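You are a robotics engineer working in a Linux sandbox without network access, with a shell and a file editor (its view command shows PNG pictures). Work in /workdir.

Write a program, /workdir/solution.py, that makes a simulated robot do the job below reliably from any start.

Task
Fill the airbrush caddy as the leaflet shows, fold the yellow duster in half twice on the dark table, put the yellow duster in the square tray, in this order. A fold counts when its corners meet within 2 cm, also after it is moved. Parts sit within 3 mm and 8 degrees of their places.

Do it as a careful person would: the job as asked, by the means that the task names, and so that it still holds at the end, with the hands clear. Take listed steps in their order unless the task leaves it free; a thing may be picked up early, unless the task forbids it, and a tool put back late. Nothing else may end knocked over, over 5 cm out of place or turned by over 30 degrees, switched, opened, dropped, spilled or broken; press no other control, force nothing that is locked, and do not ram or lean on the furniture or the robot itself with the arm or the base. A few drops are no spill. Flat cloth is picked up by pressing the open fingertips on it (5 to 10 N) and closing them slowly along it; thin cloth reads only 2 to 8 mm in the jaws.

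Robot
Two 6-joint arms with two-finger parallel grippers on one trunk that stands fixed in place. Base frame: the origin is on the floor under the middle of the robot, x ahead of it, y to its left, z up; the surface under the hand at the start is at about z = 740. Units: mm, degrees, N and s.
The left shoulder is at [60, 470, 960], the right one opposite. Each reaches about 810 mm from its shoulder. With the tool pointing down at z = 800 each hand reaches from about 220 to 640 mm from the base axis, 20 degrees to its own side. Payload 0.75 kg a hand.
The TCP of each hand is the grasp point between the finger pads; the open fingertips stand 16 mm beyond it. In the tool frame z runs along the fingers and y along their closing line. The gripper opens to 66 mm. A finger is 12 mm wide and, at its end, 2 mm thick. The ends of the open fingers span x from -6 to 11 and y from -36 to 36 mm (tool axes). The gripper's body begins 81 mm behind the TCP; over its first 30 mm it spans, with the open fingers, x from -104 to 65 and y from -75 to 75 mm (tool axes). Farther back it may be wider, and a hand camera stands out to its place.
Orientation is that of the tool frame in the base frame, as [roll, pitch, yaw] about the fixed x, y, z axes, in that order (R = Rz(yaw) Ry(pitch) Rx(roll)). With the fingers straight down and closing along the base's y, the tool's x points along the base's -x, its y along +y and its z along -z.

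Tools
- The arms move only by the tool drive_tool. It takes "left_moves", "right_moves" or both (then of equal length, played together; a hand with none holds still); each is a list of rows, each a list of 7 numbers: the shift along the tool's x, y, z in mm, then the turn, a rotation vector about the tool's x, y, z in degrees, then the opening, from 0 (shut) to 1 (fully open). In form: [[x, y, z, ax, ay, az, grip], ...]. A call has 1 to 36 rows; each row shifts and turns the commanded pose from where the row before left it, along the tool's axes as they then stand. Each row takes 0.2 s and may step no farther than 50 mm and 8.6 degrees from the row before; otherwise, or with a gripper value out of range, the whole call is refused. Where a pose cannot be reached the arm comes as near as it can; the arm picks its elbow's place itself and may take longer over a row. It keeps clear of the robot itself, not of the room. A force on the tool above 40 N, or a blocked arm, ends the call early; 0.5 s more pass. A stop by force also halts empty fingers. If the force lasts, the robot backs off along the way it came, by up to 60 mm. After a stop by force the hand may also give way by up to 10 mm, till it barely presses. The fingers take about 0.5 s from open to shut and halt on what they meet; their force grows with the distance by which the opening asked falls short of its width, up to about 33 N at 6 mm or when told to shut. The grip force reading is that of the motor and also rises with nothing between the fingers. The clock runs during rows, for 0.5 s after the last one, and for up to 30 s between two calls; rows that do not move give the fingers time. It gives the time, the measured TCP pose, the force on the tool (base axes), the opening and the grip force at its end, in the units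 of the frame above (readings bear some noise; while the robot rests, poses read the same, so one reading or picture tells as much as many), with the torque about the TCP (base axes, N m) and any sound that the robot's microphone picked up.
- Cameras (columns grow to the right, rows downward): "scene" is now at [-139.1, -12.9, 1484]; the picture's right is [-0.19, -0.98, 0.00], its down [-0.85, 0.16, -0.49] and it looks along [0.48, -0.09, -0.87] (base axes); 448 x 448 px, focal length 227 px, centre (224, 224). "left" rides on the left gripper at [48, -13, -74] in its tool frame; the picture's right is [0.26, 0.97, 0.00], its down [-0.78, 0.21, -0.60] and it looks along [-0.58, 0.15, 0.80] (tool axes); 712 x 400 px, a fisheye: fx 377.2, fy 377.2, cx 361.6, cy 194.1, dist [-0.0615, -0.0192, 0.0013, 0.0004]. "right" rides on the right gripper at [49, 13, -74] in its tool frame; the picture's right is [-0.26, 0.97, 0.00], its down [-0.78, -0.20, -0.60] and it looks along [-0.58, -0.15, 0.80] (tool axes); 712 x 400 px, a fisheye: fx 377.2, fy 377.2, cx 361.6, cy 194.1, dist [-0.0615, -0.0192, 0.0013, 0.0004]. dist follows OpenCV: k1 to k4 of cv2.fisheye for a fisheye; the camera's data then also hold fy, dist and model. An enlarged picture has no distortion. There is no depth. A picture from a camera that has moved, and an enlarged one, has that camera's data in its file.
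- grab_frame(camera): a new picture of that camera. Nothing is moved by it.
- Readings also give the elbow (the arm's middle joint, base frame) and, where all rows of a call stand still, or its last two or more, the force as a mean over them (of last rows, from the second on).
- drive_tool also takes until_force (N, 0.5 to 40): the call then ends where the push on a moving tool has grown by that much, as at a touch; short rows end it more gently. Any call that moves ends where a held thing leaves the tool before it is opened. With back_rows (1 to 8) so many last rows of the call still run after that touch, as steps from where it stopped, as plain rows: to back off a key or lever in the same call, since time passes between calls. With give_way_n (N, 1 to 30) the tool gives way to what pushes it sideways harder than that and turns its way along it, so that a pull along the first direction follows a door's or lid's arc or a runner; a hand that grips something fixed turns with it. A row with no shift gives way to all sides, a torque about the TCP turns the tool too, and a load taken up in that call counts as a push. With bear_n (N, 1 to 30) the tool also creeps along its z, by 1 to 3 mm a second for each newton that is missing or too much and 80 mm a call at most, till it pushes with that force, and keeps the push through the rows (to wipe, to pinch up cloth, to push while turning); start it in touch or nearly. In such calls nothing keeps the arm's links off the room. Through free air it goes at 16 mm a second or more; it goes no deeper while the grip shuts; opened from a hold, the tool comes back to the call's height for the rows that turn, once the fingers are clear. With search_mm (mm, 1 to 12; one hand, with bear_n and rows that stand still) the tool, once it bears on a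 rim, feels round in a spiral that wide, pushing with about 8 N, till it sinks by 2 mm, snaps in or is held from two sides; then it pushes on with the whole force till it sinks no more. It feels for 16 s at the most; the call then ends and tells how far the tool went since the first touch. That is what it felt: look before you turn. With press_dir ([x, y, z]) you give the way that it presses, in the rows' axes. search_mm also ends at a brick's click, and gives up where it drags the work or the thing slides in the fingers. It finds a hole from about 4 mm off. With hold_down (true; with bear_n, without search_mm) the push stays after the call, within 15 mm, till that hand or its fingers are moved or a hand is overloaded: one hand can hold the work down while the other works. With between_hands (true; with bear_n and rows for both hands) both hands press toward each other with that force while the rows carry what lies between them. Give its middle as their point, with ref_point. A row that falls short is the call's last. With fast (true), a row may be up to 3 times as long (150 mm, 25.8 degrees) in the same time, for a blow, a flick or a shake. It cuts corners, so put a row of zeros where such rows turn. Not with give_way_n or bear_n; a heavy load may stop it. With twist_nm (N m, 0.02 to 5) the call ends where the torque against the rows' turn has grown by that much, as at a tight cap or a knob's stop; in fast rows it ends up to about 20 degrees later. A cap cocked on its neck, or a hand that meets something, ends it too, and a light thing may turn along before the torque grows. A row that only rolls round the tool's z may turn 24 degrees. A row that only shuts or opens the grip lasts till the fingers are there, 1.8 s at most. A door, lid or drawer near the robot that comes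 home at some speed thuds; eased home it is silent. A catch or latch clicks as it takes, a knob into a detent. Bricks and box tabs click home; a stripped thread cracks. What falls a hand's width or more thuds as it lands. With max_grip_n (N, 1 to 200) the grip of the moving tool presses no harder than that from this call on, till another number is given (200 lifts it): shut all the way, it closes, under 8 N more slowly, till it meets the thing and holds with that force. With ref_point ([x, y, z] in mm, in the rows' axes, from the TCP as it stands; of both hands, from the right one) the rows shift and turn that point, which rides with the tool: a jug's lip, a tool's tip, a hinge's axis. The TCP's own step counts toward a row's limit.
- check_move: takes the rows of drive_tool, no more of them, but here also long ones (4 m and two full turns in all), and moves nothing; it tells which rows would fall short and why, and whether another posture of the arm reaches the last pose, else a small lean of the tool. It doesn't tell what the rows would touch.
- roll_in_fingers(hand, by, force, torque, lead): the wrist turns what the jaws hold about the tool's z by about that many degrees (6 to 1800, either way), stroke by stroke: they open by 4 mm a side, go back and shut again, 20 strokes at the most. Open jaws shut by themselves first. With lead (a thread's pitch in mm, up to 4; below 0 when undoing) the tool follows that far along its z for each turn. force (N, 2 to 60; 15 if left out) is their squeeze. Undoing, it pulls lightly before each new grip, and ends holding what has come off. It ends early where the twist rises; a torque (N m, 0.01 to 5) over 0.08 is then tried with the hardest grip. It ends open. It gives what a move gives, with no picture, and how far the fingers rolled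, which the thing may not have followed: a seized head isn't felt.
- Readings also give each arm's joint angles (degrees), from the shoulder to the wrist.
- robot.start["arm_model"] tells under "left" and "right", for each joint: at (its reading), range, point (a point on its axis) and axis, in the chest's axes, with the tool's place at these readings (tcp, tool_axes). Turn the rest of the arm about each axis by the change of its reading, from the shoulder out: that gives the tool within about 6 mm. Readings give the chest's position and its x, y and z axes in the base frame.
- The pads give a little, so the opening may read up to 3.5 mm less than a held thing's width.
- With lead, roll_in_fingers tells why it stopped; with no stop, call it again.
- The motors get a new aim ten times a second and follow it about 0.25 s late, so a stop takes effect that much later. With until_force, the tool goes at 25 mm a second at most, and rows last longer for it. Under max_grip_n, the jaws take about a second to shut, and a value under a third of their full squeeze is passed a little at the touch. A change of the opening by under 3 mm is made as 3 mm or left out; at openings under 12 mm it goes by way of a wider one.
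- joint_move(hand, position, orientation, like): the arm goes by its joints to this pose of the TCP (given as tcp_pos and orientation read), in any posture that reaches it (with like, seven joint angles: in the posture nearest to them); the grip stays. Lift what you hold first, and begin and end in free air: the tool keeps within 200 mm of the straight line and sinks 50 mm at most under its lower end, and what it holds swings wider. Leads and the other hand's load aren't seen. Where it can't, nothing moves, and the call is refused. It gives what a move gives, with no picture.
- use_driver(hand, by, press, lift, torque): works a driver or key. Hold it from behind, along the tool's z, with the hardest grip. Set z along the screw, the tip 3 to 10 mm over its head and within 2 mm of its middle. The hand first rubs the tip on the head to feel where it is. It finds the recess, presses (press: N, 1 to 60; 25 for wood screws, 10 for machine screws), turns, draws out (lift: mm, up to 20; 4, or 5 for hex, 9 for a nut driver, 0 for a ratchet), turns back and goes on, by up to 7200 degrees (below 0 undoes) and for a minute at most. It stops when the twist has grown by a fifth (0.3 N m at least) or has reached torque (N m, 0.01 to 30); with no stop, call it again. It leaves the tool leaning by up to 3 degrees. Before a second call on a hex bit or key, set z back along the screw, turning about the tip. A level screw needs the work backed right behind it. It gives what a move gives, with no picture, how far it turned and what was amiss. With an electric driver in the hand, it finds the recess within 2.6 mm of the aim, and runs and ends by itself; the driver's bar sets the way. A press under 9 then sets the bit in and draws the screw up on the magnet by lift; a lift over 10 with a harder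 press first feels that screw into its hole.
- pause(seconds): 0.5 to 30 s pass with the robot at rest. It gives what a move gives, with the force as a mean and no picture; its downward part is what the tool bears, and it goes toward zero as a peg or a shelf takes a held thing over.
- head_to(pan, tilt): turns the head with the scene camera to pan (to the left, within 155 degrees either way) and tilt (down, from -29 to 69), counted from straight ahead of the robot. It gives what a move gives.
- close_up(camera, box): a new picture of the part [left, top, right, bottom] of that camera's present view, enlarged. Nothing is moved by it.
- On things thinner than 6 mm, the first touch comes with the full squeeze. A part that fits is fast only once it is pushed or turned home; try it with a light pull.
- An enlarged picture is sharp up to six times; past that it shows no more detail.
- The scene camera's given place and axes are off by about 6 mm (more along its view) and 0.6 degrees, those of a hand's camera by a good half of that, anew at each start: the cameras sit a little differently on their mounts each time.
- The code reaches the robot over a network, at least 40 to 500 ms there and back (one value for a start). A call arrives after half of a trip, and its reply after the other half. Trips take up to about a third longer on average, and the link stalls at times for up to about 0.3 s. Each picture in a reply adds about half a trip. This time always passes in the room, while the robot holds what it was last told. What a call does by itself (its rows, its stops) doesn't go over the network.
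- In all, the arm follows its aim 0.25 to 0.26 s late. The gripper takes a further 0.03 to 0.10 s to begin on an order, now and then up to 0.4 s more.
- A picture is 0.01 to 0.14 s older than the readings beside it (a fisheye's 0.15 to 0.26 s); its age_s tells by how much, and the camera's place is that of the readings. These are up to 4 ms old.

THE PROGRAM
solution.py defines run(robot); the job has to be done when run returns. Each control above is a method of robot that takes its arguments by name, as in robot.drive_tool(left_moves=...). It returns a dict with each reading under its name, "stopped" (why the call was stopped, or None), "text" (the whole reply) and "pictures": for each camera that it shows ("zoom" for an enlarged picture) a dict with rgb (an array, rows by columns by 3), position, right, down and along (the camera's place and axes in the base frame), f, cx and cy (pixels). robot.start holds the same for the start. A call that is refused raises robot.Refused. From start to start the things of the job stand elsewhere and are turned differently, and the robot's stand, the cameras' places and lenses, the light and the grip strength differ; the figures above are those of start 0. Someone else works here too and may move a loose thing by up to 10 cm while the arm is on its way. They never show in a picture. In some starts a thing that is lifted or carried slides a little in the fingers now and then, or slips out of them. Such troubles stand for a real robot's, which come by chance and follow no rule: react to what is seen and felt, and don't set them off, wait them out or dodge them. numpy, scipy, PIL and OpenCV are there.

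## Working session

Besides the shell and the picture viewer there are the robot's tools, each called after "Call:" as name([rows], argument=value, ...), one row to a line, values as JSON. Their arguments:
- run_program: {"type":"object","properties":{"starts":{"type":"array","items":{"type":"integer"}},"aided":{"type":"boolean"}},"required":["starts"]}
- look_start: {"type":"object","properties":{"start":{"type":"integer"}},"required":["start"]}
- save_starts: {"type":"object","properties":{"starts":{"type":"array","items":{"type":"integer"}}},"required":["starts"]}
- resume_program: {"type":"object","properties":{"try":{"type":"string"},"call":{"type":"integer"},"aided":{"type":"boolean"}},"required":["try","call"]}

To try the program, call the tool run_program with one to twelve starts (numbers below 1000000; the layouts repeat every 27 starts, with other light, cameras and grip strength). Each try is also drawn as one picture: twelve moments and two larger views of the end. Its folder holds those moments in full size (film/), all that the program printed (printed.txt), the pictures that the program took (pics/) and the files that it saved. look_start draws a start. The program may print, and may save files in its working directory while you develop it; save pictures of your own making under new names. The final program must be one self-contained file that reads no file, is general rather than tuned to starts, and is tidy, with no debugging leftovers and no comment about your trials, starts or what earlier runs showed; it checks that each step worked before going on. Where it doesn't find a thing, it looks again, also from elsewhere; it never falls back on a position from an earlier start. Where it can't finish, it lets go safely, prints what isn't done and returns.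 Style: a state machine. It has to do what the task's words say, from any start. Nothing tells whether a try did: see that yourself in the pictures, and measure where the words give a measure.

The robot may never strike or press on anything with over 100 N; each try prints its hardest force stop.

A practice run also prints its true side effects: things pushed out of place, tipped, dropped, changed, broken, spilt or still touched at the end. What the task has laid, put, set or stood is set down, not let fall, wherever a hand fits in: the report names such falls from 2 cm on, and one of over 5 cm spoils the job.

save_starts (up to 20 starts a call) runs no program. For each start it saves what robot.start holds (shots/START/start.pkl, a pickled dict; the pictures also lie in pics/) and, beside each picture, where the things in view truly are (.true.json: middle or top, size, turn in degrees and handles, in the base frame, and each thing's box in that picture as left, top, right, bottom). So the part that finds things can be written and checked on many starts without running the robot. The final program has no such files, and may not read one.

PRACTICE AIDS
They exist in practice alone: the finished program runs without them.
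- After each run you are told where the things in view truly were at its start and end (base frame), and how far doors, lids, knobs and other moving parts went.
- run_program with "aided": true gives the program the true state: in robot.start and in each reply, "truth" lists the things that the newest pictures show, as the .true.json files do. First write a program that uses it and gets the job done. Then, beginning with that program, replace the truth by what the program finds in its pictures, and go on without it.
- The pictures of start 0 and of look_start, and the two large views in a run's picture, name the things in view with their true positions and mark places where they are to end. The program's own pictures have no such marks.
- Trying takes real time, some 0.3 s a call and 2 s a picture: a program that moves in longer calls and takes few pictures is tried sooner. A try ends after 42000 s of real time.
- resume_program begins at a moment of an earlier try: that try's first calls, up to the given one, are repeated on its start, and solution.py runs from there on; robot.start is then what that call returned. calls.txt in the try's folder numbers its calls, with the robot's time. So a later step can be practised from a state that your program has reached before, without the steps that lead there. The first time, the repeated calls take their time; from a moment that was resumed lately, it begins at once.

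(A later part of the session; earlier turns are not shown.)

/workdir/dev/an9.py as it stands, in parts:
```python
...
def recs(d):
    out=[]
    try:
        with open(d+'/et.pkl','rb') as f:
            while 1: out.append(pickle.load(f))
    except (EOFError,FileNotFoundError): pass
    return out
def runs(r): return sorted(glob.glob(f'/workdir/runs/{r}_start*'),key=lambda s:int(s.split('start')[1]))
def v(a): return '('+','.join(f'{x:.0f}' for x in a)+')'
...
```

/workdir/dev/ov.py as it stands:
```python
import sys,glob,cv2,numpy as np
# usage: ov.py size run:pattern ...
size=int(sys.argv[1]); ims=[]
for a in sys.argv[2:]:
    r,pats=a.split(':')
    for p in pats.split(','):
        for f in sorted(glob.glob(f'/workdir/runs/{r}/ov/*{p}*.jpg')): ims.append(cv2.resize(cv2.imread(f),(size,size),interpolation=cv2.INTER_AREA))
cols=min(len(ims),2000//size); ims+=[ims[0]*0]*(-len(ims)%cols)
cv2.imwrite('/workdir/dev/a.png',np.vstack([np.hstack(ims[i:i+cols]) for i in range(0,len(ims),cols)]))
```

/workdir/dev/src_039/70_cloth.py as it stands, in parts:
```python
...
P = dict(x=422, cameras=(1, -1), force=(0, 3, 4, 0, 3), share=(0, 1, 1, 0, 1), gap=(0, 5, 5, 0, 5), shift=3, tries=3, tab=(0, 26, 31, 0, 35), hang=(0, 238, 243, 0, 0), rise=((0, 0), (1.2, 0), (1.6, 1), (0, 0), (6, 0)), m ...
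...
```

View /workdir/dev/b.png

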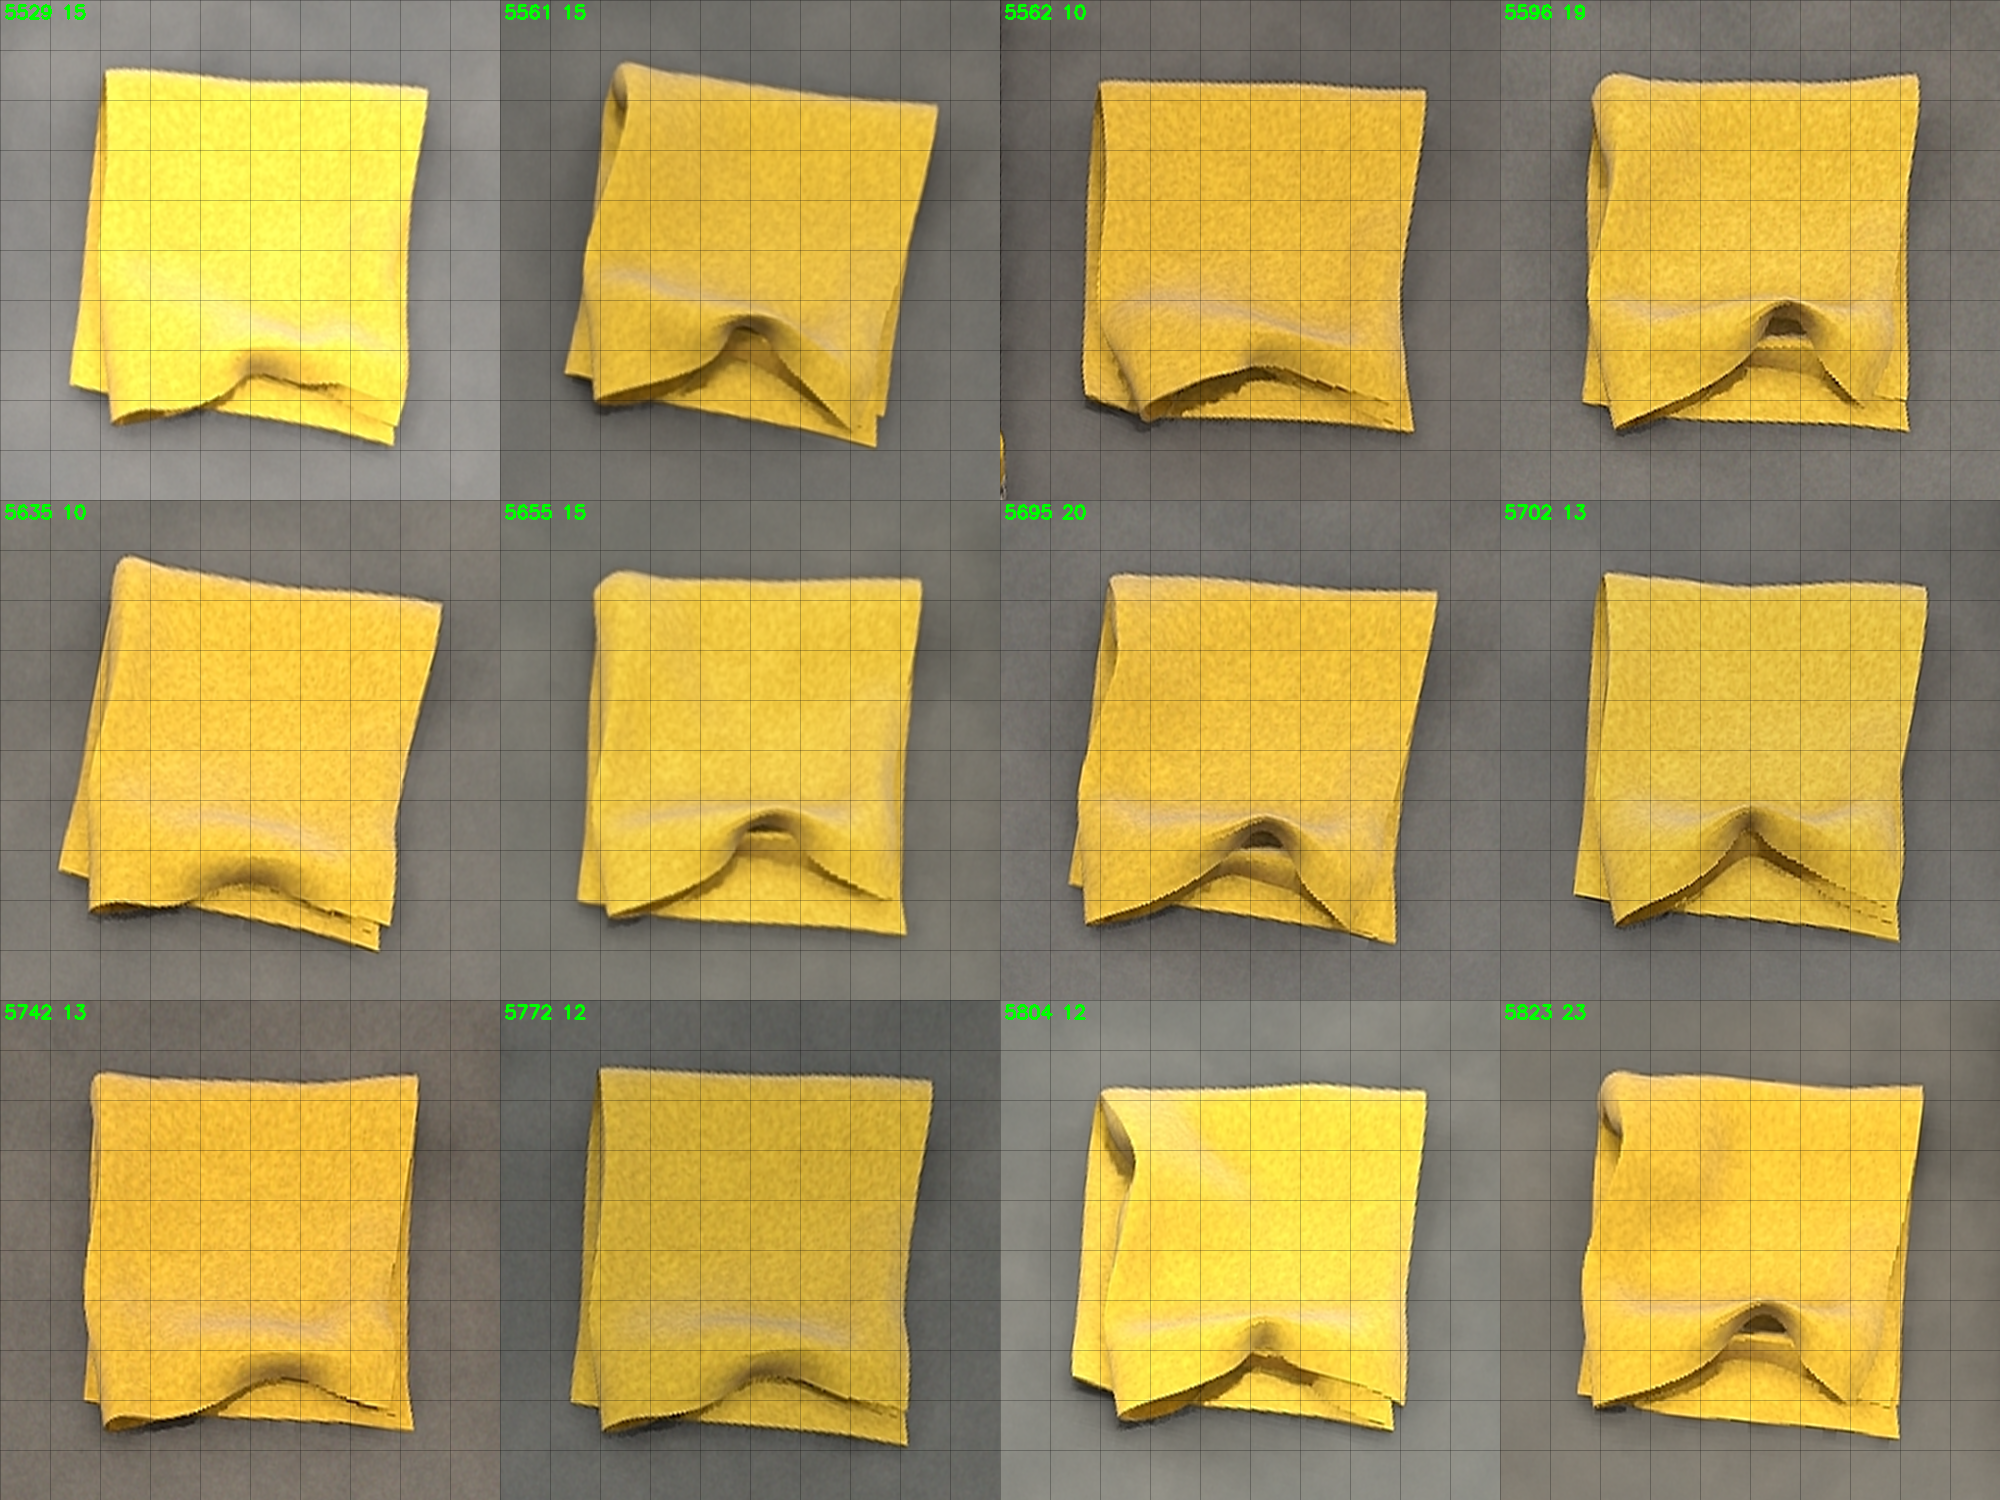

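View /workdir/dev/a.png

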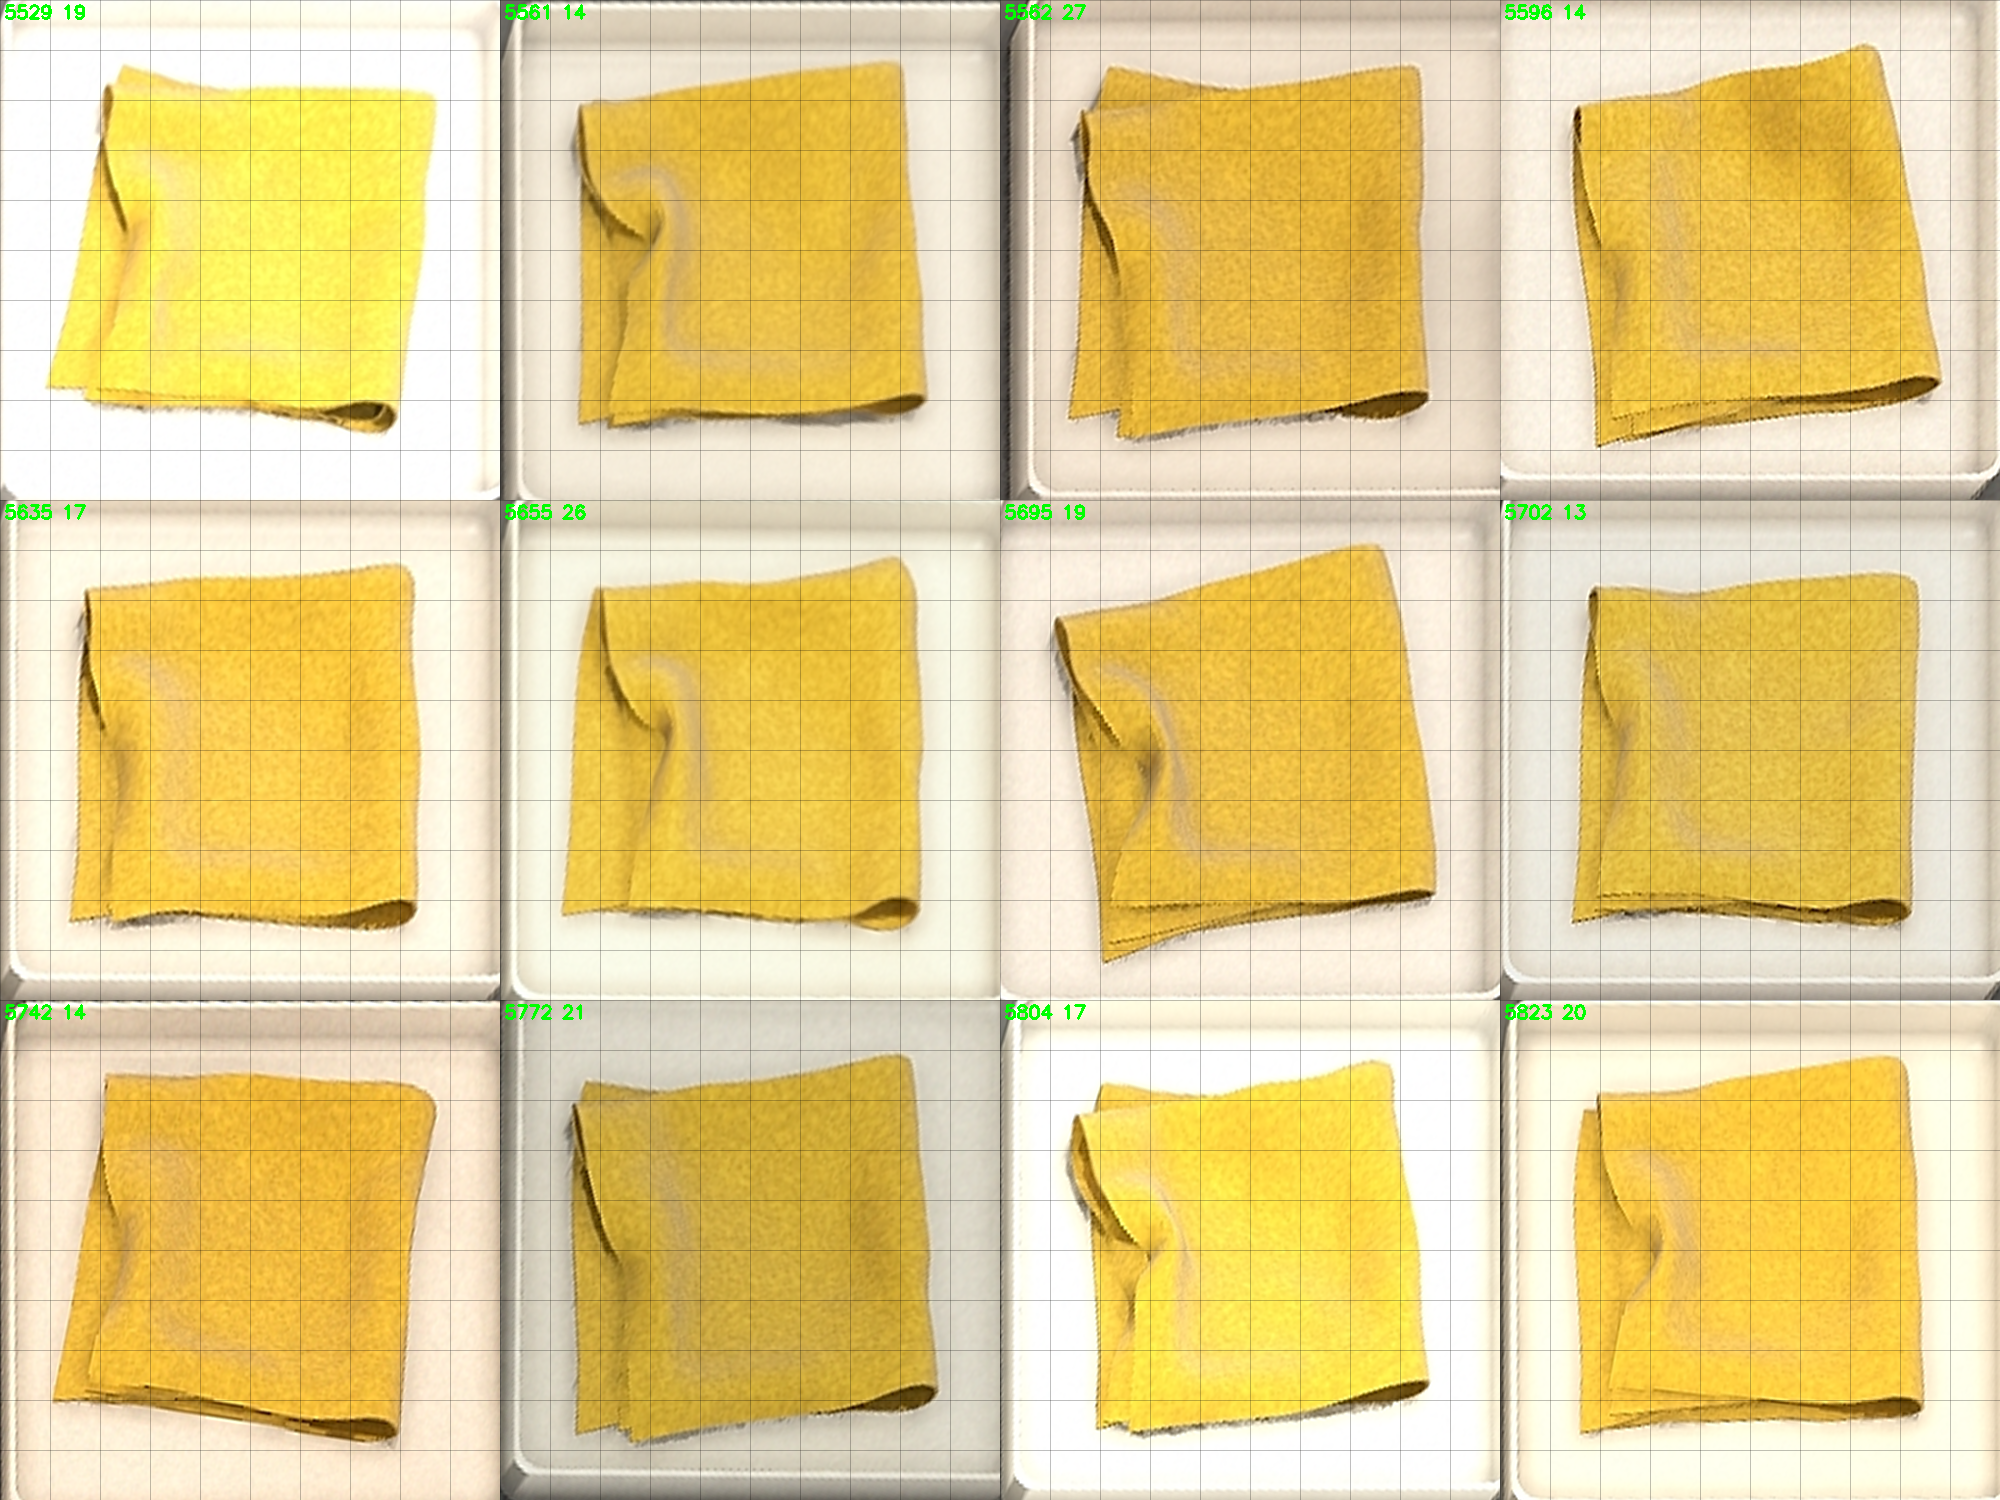

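```bash
cd /workdir/dev; cat > an19.py <<'EOF'
from an9 import *
# stow: offsets of the corners from c0 in the frame (toward the fold, toward the first crease)
for pat in sys.argv[1].split(','):
  for d in runs(pat):
    R=recs(d); out=[]; P=R[0]['P'] if R else {}
    f=lambda k:P[k][4] if isinstance(P[k],tuple) and len(P[k])==5 else P[k]
    for r in R:
        c=r['c']; t=r['tag']
        if c is None: continue
        if t=='quarter' or t.startswith('3 ') or t=='stowed':
            if t=='quarter': a=0
            elif t=='3 before': a=0
            elif t!='stowed':
                y=r['T'][1][:3,1]; a=np.arctan2(y[1],y[0]); a=(a+np.pi)%np.pi-np.pi
            Rm=np.array([[np.cos(a),np.sin(a)],[-np.sin(a),np.cos(a)]])
            g=lambda k:v(Rm@(c[k]-c[0])[:2])
            out.append(f"{t[-6:]}[{np.degrees(a):.0f}] {g(3)}{g(1)}{g(2)}"+(f" tip{v(np.r_[Rm@(r['tips'][1]-c[0])[:2],r['tips'][1][2]-740])} j{r['jaws'][1]}" if t[0]=='3' else ''))
    print(d[-4:],*[f'{k}={f(k)}' for k in sys.argv[2].split(',') if k],' | '.join(out))
EOF
python an19.py 039,038 ''; ls ../runs/039_start5562/ov | tail -12
```

```text
5529 uarter[0] (13,4)(6,-2)(14,-1) | before[0] (13,4)(6,-2)(14,-1) tip(120,52,12) j43.7 |  swung[-90] (14,5)(8,-1)(14,1) tip(90,57,43) j3.4 | r tray[-90] (3,4)(5,-5)(9,-3) tip(92,49,47) j3.4 | 3 laid[-90] (13,3)(15,-5)(20,-3) tip(113,45,19) j3.4 | stowed[-90] (13,4)(15,-5)(19,-2)
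5561 uarter[0] (12,-3)(6,5)(4,9) | before[0] (12,-3)(6,5)(4,9) tip(120,41,10) j43.8 |  swung[-89] (14,-0)(6,5)(4,7) tip(77,65,45) j3.6 | r tray[-90] (12,1)(12,-1)(10,3) tip(91,59,43) j3.6 | 3 laid[-90] (12,-0)(13,-1)(12,3) tip(103,58,21) j3.6 | stowed[-90] (13,-0)(14,-1)(12,3)
5562 uarter[0] (4,8)(2,8)(8,5) | before[0] (4,8)(2,8)(8,5) tip(112,60,14) j44.0 |  swung[-90] (3,9)(8,3)(16,-1) tip(76,72,44) j9.6 | r tray[-90] (-0,9)(11,-7)(16,-9) tip(91,58,45) j9.6 | 3 laid[-90] (3,9)(20,-8)(25,-8) tip(110,60,21) j9.6 | stowed[-90] (3,9)(19,-7)(24,-8)
5596 uarter[0] (14,1)(10,2)(7,18) | before[0] (14,1)(10,2)(7,18) tip(112,59,11) j44.6 |  swung[-90] (14,4)(12,3)(4,14) tip(63,77,44) j3.2 | r tray[-90] (11,4)(12,4)(3,10) tip(75,78,44) j3.2 | 3 laid[-90] (11,3)(13,3)(5,9) tip(91,75,18) j3.2 | stowed[-90] (12,3)(14,3)(6,9)
5635 uarter[0] (10,2)(6,4)(9,-4) | before[0] (10,2)(6,4)(9,-4) tip(122,44,16) j43.6 |  swung[-90] (9,4)(13,5)(18,-2) tip(84,74,43) j3.6 | r tray[-90] (1,5)(9,4)(10,0) tip(88,68,43) j3.6 | 3 laid[-90] (7,4)(15,3)(16,-2) tip(105,65,21) j3.6 | stowed[-90] (8,4)(15,3)(17,-2)
5655 uarter[0] (11,2)(13,5)(12,8) | before[0] (11,2)(13,5)(12,8) tip(116,59,16) j44.0 |  swung[-90] (10,6)(22,10)(20,12) tip(66,86,42) j3.6 | r tray[-90] (2,3)(18,-0)(19,1) tip(93,59,44) j3.6 | 3 laid[-90] (10,4)(27,1)(28,1) tip(110,59,25) j3.6 | stowed[-90] (10,4)(26,1)(26,1)
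5695 uarter[0] (12,3)(2,7)(4,19) | before[0] (12,3)(2,7)(4,19) tip(118,51,16) j43.7 |  swung[-89] (12,5)(1,6)(2,17) tip(68,73,43) j3.5 | r tray[-90] (4,8)(1,6)(0,19) tip(75,77,45) j3.5 | 3 laid[-90] (4,9)(2,7)(2,19) tip(87,75,19) j3.9 | stowed[-90] (4,9)(1,7)(2,19)
5702 uarter[0] (13,3)(6,3)(11,6) | before[0] (13,3)(6,3)(11,6) tip(118,56,12) j43.6 |  swung[-90] (13,3)(8,4)(10,7) tip(89,64,43) j3.3 | r tray[-90] (6,6)(7,4)(7,8) tip(91,68,44) j3.3 | 3 laid[-90] (6,6)(8,4)(8,8) tip(103,63,21) j3.3 | stowed[-90] (7,6)(9,3)(9,8)
5742 uarter[0] (13,2)(5,7)(7,9) | before[0] (13,2)(5,7)(7,9) tip(116,62,13) j43.7 |  swung[-90] (13,1)(7,6)(9,9) tip(96,52,43) j3.0 | r tray[-89] (4,1)(6,1)(6,3) tip(97,47,45) j3.0 | 3 laid[-90] (12,1)(13,3)(15,4) tip(116,48,24) j3.0 | stowed[-90] (12,1)(13,3)(13,5)
5772 uarter[0] (10,5)(10,5)(12,1) | before[0] (10,5)(10,5)(12,1) tip(115,57,13) j44.0 |  swung[-90] (9,7)(11,7)(17,4) tip(70,88,45) j3.0 | r tray[-90] (7,7)(15,2)(22,-2) tip(90,75,46) j3.0 | 3 laid[-90] (8,7)(17,1)(23,-4) tip(105,73,19) j3.0 | stowed[-90] (7,7)(16,2)(21,-3)
5804 uarter[0] (6,7)(1,4)(10,-4) | before[0] (6,7)(1,4)(10,-4) tip(117,56,17) j44.0 |  swung[-90] (4,8)(1,3)(15,0) tip(67,77,42) j3.2 | r tray[-90] (1,8)(2,2)(15,-3) tip(80,68,44) j3.2 | 3 laid[-90] (-0,9)(2,2)(15,-3) tip(91,66,24) j3.2 | stowed[-90] (1,9)(3,1)(13,-2)
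5823 uarter[0] (14,0)(11,4)(11,20) | before[0] (14,0)(11,4)(11,20) tip(116,54,15) j43.9 |  swung[-90] (14,4)(11,7)(7,20) tip(74,74,44) j3.1 | r tray[-90] (10,3)(10,7)(8,16) tip(89,66,46) j3.1 | 3 laid[-90] (11,4)(12,7)(11,17) tip(105,65,21) j3.1 | stowed[-90] (11,4)(12,7)(11,17)
5205 uarter[0] (7,7)(0,4)(8,-1)
5237 uarter[0] (14,-21)(25,-22)(20,-24)
5256 uarter[0] (3,10)(22,-1)(16,-5)
5291 uarter[0] (9,3)(5,-1)(5,-1)
5310 uarter[0] (12,10)(7,3)(7,6)
5340 uarter[0] (10,4)(7,-1)(9,-5)
5364 uarter[0] (13,4)(3,5)(12,2)
5394 uarter[0] (15,-20)(22,-19)(16,-25)
5426 uarter[0] (4,9)(2,-1)(6,-3)
5448 uarter[0] (16,0)(-1,5)(9,3)
5480 uarter[0] (10,18)(3,4)(4,-3)
5499 uarter[0] (15,8)(-4,11)(-2,14)
148_047_c_2_towed.jpg
150_048_c_2_half_down.jpg
151_049_c_2_hem.jpg
153_050_c_2_corner.jpg
158_051_c_2_laid.jpg
169_052.jpg
170_053_c_quarter.jpg
172_054_c_3_edge.jpg
182_055_c_3_swung.jpg
184_056_c_3_over_tray.jpg
186_057_c_3_laid.jpg
198_058_c_stowed.jpg
```

```bash
cd /workdir/dev; for s in 5529 5561 5562 5596 5635 5655 5695 5702 5742 5772 5804 5823; do echo -n "$s "; grep -E '\] (press|closed|edge)' ../runs/039_start$s/notes.txt | tail -3 | cut -d']' -f2- | tr '\n' ' '; echo; done; python ov.py 400 039_start5529:3_laid 039_start5562:3_laid 039_start5655:3_laid 039_start5742:3_laid 039_start5695:3_laid 039_start5596:3_laid 039_start5804:3_laid 039_start5823:3_laid 039_start5529:3_swung 039_start5655:3_swung 039_start5695:3_swung 039_start5596:3_swung  039_start5529:3_over 039_start5655:3_over 039_start5695:3_over 039_start5596:3_over
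```

```text
5529  edge right [-8.1   0.83  0.  ]  press [-0.65 -0.74 -0.43 -7.7  -7.3  14.2 ]  closed [ 3.04  0.36  1.08 -0.6  -0.9  13.4   7.7  19.1 ] 
5561  edge right [-5.5   1.03  0.  ]  press [-0.64 -0.54 -1.13 -7.7  -6.2  13.1 ]  closed [ 4.63 -1.16  0.92  2.6   0.5  11.4   4.1   8.6 ] 
5562  edge right [-10.61   0.49   0.  ]  press [-0.65  0.17 -1.04 -5.2  -4.   11.8 ]  closed [ 4.73 -3.26  1.02  0.2   0.   12.7  10.7  20.  ] 
5596  edge right [-6.52  0.37  0.  ]  press [-0.09 -0.1  -1.25 -5.8  -2.1  15.4 ]  closed [ 2.28  1.01  1.25 -5.2  -4.2  14.1   3.2  20.3 ] 
5635  edge right [-7.37  1.43  0.  ]  press [ 0.16 -0.3  -0.42 -0.9   0.9  13.1 ]  closed [ 5.2  -3.03  0.91 -5.5  -4.4  12.6   8.6  22.2 ] 
5655  edge right [-9.51  0.54  0.  ]  press [ 0.43  0.36 -1.15  6.7   5.5  11.8 ]  closed [ 5.45 -1.86  0.94  5.    4.   11.6   8.1  16.8 ] 
5695  edge right [-8.79  0.99  0.  ]  press [-1.59 -1.53 -1.28 -5.8  -2.4  15.9 ]  closed [ 2.81 -2.87  0.71 -0.9  -1.3  14.    4.3   4.1 ] 
5702  edge right [-6.3   0.52  0.  ]  press [-1.56 -0.98 -0.8  -9.1  -5.4  11.9 ]  closed [ 3.43 -2.19  0.72 -4.7  -3.7  10.4   7.9  25.5 ] 
5742  edge right [-4.88 -0.07  0.  ]  press [ 1.38 -0.04  0.03 -0.9  -0.8  12.4 ]  closed [ 4.57 -2.76  1.86 -4.7  -5.3  11.9   3.   29.6 ] 
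5772  edge right [-9.34  0.71  0.  ]  press [ 0.46  0.35 -1.73 -1.4  -1.5  11.5 ]  closed [ 1.25 -0.92  0.06 -5.8  -4.5  11.8   3.4  27.4 ] 
5804  edge right [-7.19  0.67  0.  ]  press [-1.19 -1.35 -0.76 -4.1  -2.3  11.9 ]  closed [ 4.19 -4.04  1.19 -4.7  -5.1  13.3   3.6  33.1 ] 
5823  edge right [-10.91   0.99   0.  ]  press [-0.34 -0.84 -0.41 -1.8  -2.4  14.2 ]  closed [ 5.77 -2.44  1.01  3.    1.3  12.4   3.4  32.2 ] 
```

View /workdir/dev/a.png

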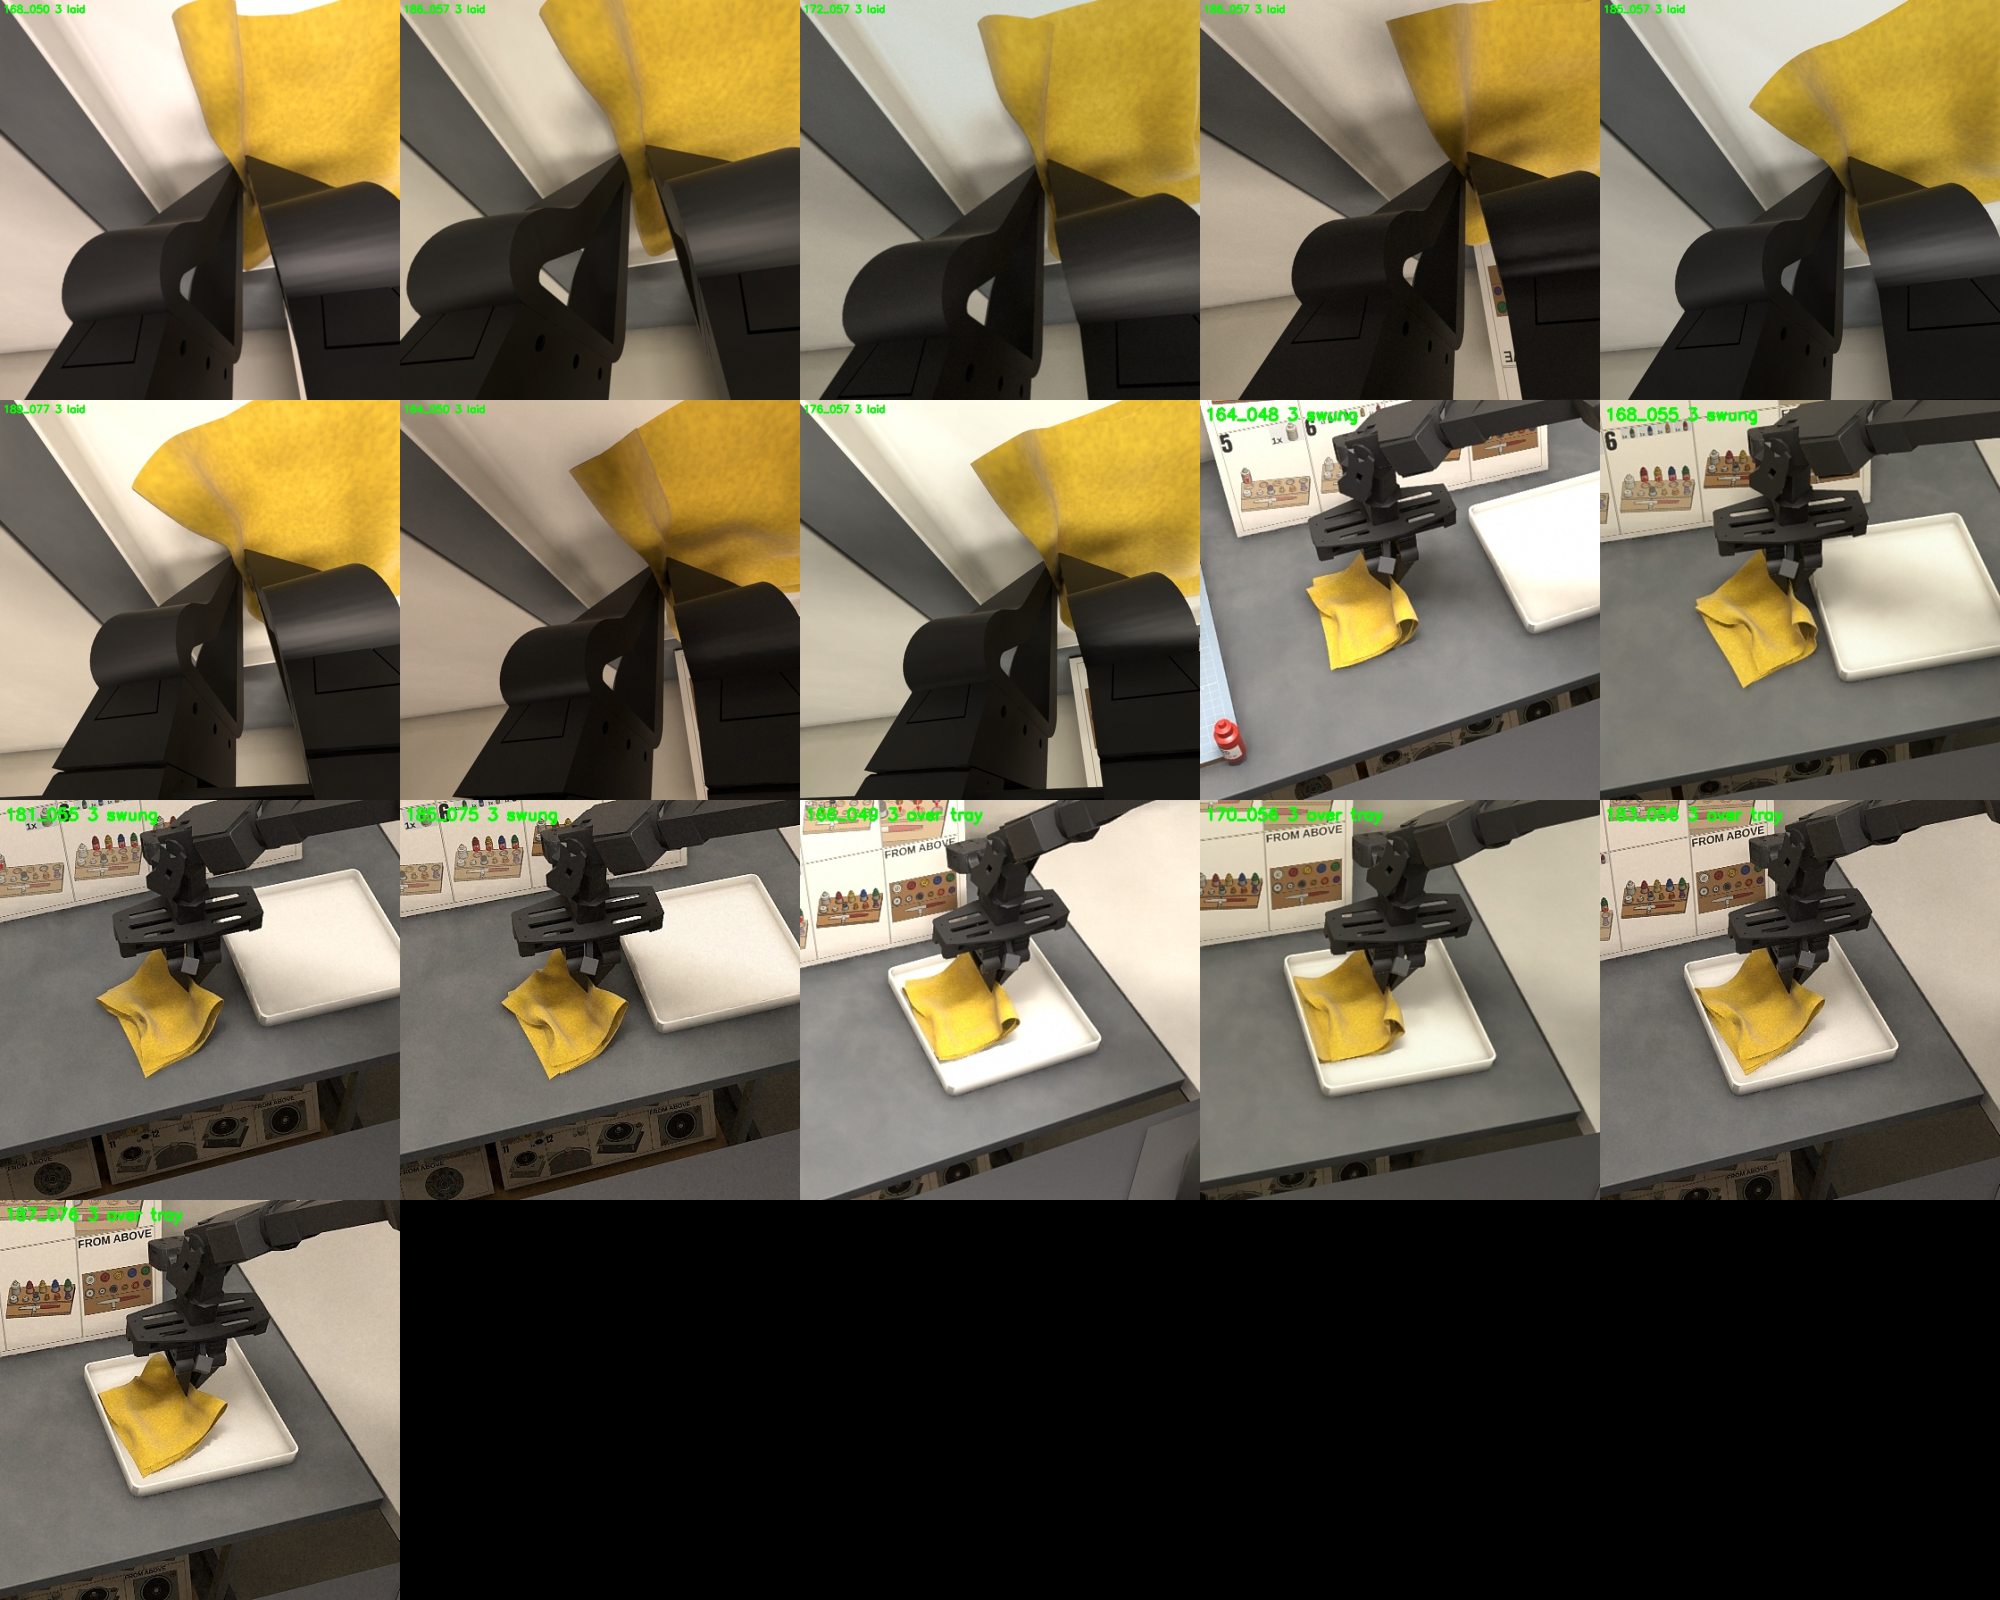

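```bash
cd /workdir; cat src/80_job.py; sed -n '/^def yellow_outline/,$p' src/35_scene.py
```

```text
# ----------------------------------------------------------------- the job

class Job:
    """The state machine. Each state is a method that gives the next state."""
    PARTS = ['airbrush', *KIT]
    WORK_AREA = [np.array([500, y, BOARD_Z]) for y in (130, -250, 480)]

    def __init__(self, robot):
        self.link = Link(robot)
        self.head, self.arms = Head(self.link), [Arm(self.link, name) for name in ('left', 'right')]
        self.world = self.planner = self.view = None
        self.placed, self.failures, self.undone = [], Counter(), []

    def run(self, state):
        while state is not None:
            save_job(self, state.__name__)  # dev
            try:
                state = state()
            except Trouble as trouble:
                note('TROUBLE', state.__name__, trouble)  # dev
                state = self.after(trouble, state)
        if self.undone:
            print('Not done:', '; '.join(dict.fromkeys(self.undone)))

    @property
    def waiting(self):
        """The parts that still have to go in, in the leaflet's order."""
        return [name for name in self.PARTS if name not in self.placed and self.failures[name] < 7]

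    def after(self, trouble, state):
        """Count a failure and choose the state that recovers from it."""
        if state == self.fill and self.waiting:
            self.failures[self.waiting[0]] += 1
            return self.free_hands
        self.failures[state.__name__] += 1
        if self.failures[state.__name__] < 5:
            return self.free_hands if self.waiting else self.free_duster
        self.undone.append(str(trouble))
        return None if state == self.finish else self.finish

    def alone(self, arm):
        """Get one arm ready to work, with the other out of its way."""
        for other in self.arms:
            if other is not arm:
                park(self.world, other)
        if not arm.calibrated:
            calibrate(self.world, arm)
            if arm.side < 0 and self.world.duster is not None:
                calibrate_over_duster(self.world, arm)
        return arm

    def look_over(self, target):
        """A view of the scene camera with both hands out of it."""
        for arm in self.arms:
            park(self.world, arm)
        view = self.head.survey(target)
        balance(view, self.head.tones)
        return view

    def locate_caddy(self):
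        for target in self.WORK_AREA:
            view = self.look_over(target)
            try:
                if self.world is not None and self.head.confirms(view, self.world):
                    return view
                caddy = self.head.level(view, find_caddy(view))
            except Trouble:
                continue
            if self.world is None:
                self.world = World(caddy)
                self.planner = Planner(self.world, self.arms)
            self.world.set_caddy(caddy)
            for name in self.placed:
                self.world.parts[name] = self.world.parts[name].at(self.world.place(name))
            reference = board_tones(view, self.world)
            self.head.tones = view.balance = self.head.tones if reference is None else reference
            return view
        raise Trouble('the caddy is not found')

    def survey(self):
        """Find the caddy, the duster and every part that is not yet in its place."""
        view = self.locate_caddy()
        world = self.world
        try:
            world.duster = Cloth(view)
        except Trouble:
            world.duster = None
        loose = [name for name in self.PARTS if name not in self.placed]
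        world.parts = {name: world.parts[name] for name in self.placed}
        for name in loose:
            part = Thing(name, shape_of(name), world.place(name))
            if self.failures[name] and merit_of(view, part, world.others() + [world.caddy]) > 0.85:
                world.parts[name] = part
        world.parts.update(Finder(view, world).find([name for name in loose if name not in world.parts]))
        return self.seek if self.missing() else self.fill

    def missing(self):
        """The parts that are not found, or only faintly after a faint match has proved wrong."""
        parts, misled = self.world.parts, [name for name, _ in self.world.disproved]
        return [name for name in self.waiting if name not in parts or (name in misled and parts[name].merit < 0.85)]

    def seek(self):
        """Look for missing parts to both sides, then from above with a hand camera."""
        world, missing = self.world, self.missing()
        spots = carry(world.caddy.T, [(x, y, 0) for y in (0, -190, 190, -380) for x in (-190, -20)])
        for index, target in enumerate(self.WORK_AREA[1:] + list(spots)):
            if index < 2:
                view = self.look_over(target)
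            else:
                arm = self.alone(self.arms[int(target[1] < -100)])
                hover(world, arm, target, 300)
                view = arm.look(frame_at(target, 130))
            for name, part in Finder(view, world).find(missing).items():
                if name not in world.parts or part.merit > world.parts[name].merit:
                    world.parts[name] = part
            missing = [name for name in missing if name not in world.parts or world.parts[name].merit < 0.8]
            if not missing:
                break
        return self.fill

    def fill(self):
        """Take the next part one move nearer to its place."""
        if not self.waiting:
            return self.review
        name, world = self.waiting[0], self.world
        if name not in world.parts:
            raise Trouble(f'the {name} is not found')
        if not world.parts[name].plain or self.failures[name] >= 2:
            examine(world, self.alone(self.arms[int(world.parts[name].middle[1] < -120)]), name)
        move = self.planner.next_move(world.parts[name], self.failures[name])
        note('PLAN', name, move.arm.name, move.final, move.cost, move.width, move.pick[:3, 2], move.goal[:3, 3], move.arm.calibration.joints(move.pick), move.arm.calibration.joints(move.place))  # dev
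        self.alone(move.arm)
        Handler(world, move).run()
        self.failures[name] += 0.5
        return self.recheck

    def tick_off(self, name):
        self.world.parts[name] = Thing(name, shape_of(name), self.world.place(name))
        self.placed.append(name)

    def recheck(self):
        """Tick the next part off if it was last seen in its place, or near it and a closer look shows it there."""
        for name in self.waiting[:1]:
            part = self.world.parts.get(name)
            note('RESULT', name, part and np.array(self.world.error(part)), part and part.plain)  # dev
            if part is not None and self.world.error(part)[0] < 6:
                if (part.plain and self.world.fits(part)) or is_seated(self.world, self.alone(self.arms[0]), name):
                    self.tick_off(name)
        return self.fill

    def free_hands(self):
        """Put down what a hand still holds and draw it back."""
        for arm in self.arms:
            if arm.held is not None and arm.opening > 5:
                name = arm.held.name
                arm.move(clear_above(self.world, arm, arm.T, load_cloud(arm), least=5), pace=0.3, free=False)
                Handler(self.world, self.planner.rid(arm, self.failures[name] < 2.5 and not self.failures['free_hands'])).put()
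            arm.held = None
            if not arm.parked and self.world is not None:
                withdraw(self.world, arm)
        self.failures['free_hands'] = 0
        if self.world is not None:
            self.recheck()
        return self.survey

    def review(self):
        """See that every part is still in its place, and give those that were left out a second round."""
        view, world = self.locate_caddy(), self.world
        self.failures['review'] += 1
        if self.failures['review'] > 2:
            return self.see_duster
        for name in list(self.placed):
            merit = merit_of(view, world.parts[name], world.others(name) + [world.caddy])
            note('review', name, merit, np.array(world.parts[name].why))  # dev
            if merit < 0.72 and not is_seated(world, self.alone(self.arms[0]), name):
                self.placed.remove(name)
        for name in set(self.PARTS) - set(self.placed):
            self.failures[name] = min(self.failures[name], 3)
        return self.survey if self.waiting else self.see_duster

    def see_duster(self):
        """Find the duster and the tray, and tell by its outline what is to be done with it next."""
        world = self.world
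        for shift in ((-130, -414, 0), (-130, -250, 0), (-100, -600, 0)):
            view = self.look_over(at_height(world.caddy.T[:3, 3] + shift, 0))
            try:
                world.duster = duster = Cloth(view)
                if world.tray is None or norm(duster.middle - world.tray.middle) > 90:
                    world.tray = find_tray(view)
            except Trouble:
                continue
            seen(self, view)  # dev
            if duster.whole:
                break
        else:
            raise Trouble('the duster and the tray are not seen')
        if norm(duster.middle - world.tray.middle) < 45:
            return self.finish
        return {0: self.fold_once, 1: self.fold_again, 2: self.stow}.get(duster.folds, self.spread)

    def fold_once(self):
        for arm in self.arms[::-1]:
            if not arm.knows_duster:
                calibrate_over_duster(self.world, self.alone(arm))
        fold_once(self.world, self.head, *self.arms)
        return self.see_duster

    def fold_again(self):
        fold_again(self.world, self.head, self.arms[1])
        return self.see_duster

    def stow(self):
        self.failures['stow'] += 1
        stow(self.world, self.arms[1])
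        return self.see_duster if self.failures['stow'] < 5 else self.finish

    def spread(self):
        self.undone.append('the duster is rumpled')
        return self.finish

    def free_duster(self):
        """Lower the duster where a hand still holds it, let go and draw back."""
        for arm in self.arms:
            if not arm.parked:
                if 0.4 < arm.opening < 15 and tips(arm)[2] > TABLE_Z + 30:
                    arm.move(shifted(arm.T, Z * (TABLE_Z + 26 - tips(arm)[2])), pace=0.3, free=False)
        for arm in self.arms:
            if not arm.parked:
                arm.set_opening(44)
                withdraw(self.world, arm)
        return self.see_duster

    def finish(self):
        self.undone += [f'the {name} is not in the caddy' for name in self.PARTS if name not in self.placed]
        for arm in self.arms:
            if arm.held is None:
                park(self.world, arm)
        return None


def run(robot):
    job = Job(robot)
    job.run(job.survey)
def yellow_outline(view, low, high, height):
    """The outline of the largest yellow patch in a rectangle at one height, and its area."""
    flat, covered = view.from_above(low, high, height, 1)
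    image = tones(cv2.GaussianBlur(flat, (0, 0), 0.8)) - view.balance
    mask = cv2.morphologyEx(np.uint8(Colours(image).yellowness * covered > 0.5), cv2.MORPH_OPEN, np.ones((3, 3), np.uint8))
    # The sheen on a fold is paler than the rest.
    mask |= cv2.morphologyEx(mask, cv2.MORPH_CLOSE, np.ones((15, 15), np.uint8)) & (image[..., 2] > 0.22) & (image[..., 0] > -0.1)
    contours = cv2.findContours(mask, cv2.RETR_EXTERNAL, cv2.CHAIN_APPROX_NONE)[0]
    if not contours or max(map(cv2.contourArea, contours)) < 150:
        raise Trouble('the duster is not seen')
    contour = max(contours, key=cv2.contourArea)
    return np.c_[contour[:, 0, ::-1] + low, np.full(len(contour), height)], cv2.contourArea(contour)


def cloth_rim(view, near, reach=50):
    """The duster's outline round a place."""
    return yellow_outline(view, near[:2] - reach, near[:2] + reach, near[2])[0]


def cloth_corner(view, near, outward, reach=50):
    """The duster's corner that points outward, sought round a place."""
    rim, outward = cloth_rim(view, near, reach), unit(outward)
    along = rim @ outward
    corner = rim[along > along.max() - 1].mean(0) + outward
    if abs(corner - near).max() > reach - 3 or not view.visible(corner + np.outer((2, 4), outward), []).all():
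        raise Trouble("the duster's corner is not seen")
    return corner


class Cloth:
    """The duster's outline and corners as a view shows them, taken to lie at one height."""

    def __init__(self, view, height=TABLE_Z + 1):
        rim, self.area = yellow_outline(view, (150, -800), (850, 700), height)
        if self.area < 6000:
            raise Trouble('the duster is not seen')
        self.whole = view.covers(view.project(rim), 6).all()
        self.middle = rim.mean(0)
        self.outline = rim + unit(rim - self.middle) * 0.5
        self.heading = (cv2.minAreaRect(np.float32(rim[:, :2]))[2] + 45) % 90 - 45
        self.size = np.ptp(rim @ turn(Z * self.heading), axis=0)[:2]
        # Near right, far right, far left, near left.
        self.corners = np.array([self.outline[np.argmax(self.outline @ towards(self.heading + diagonal))]
                                 for diagonal in (-135, -45, 45, 135)])

    @property
    def folds(self):
        """How many folds the outline's size tells of; None where it fits no number."""
        for folds, size in enumerate(((262, 262), (262, 132), (135, 135))):
            if abs(self.size - size).max() < 30 and self.area > 0.8 * self.size.prod():
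                return folds
        return None

    def edge_near(self, point, outward):
        """Where a line through a point leaves the duster."""
        offsets = self.outline - point
        along = offsets @ outward
        return point + outward * along[norm(offsets - np.outer(along, outward)) < 5].max(initial=-99)

    def landmark(self):
        smooth = sum(np.roll(self.outline, k, 0) for k in range(-2, 3))[::4] / 5
        return Thing('duster', Flat(smooth - self.middle), pose(position=self.middle), spread([1.5, 1.5, 1], 0.3))


def find_tray(view):
    """The tray, as a light square on dark ground."""
    low, step, half = np.array([150, -800]), 4.0, 42
    flat, covered = view.from_above(low, (850, 700), TABLE_Z + 12, step)
    image = tones(flat) - view.balance
    light = np.clip(image[..., 0] - 2 * abs(image[..., 2] - 0.12) + 0.25, 0, 0.4) / 0.4
    cells = np.dstack(np.meshgrid(*[np.arange(-half, half + 1) * step] * 2, [0], indexing='ij'))
    best = (-1, None)
    for heading in range(-45, 45, 5):
        out = abs(cells @ turn(Z * heading)).max(-1)
        inside, border = np.float32(out < 92), np.float32((out > 108) & (out < 120))
        score = (cv2.filter2D(np.float32(light * covered), -1, inside / inside.sum())
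                 - cv2.filter2D(np.float32(np.where(covered, light, 0.7)), -1, border / border.sum()))
        cell = np.unravel_index(score.argmax(), score.shape)
        if score[cell] > best[0]:
            best = (score[cell], pose(turn(Z * heading), (*(low + np.array(cell) * step), TABLE_Z)))
    note('tray match', best[0], best[1][:3, 3])  # dev
    if best[0] < 0.5:
        raise Trouble('the tray is not seen')
    tray = Thing('tray', TRAY, best[1])
    found = search(tray, view, spread([4, 4, 0.3], [0.1, 0.1, 2]))
    return tray.at(found.T) if found.found > 0.5 else tray
```

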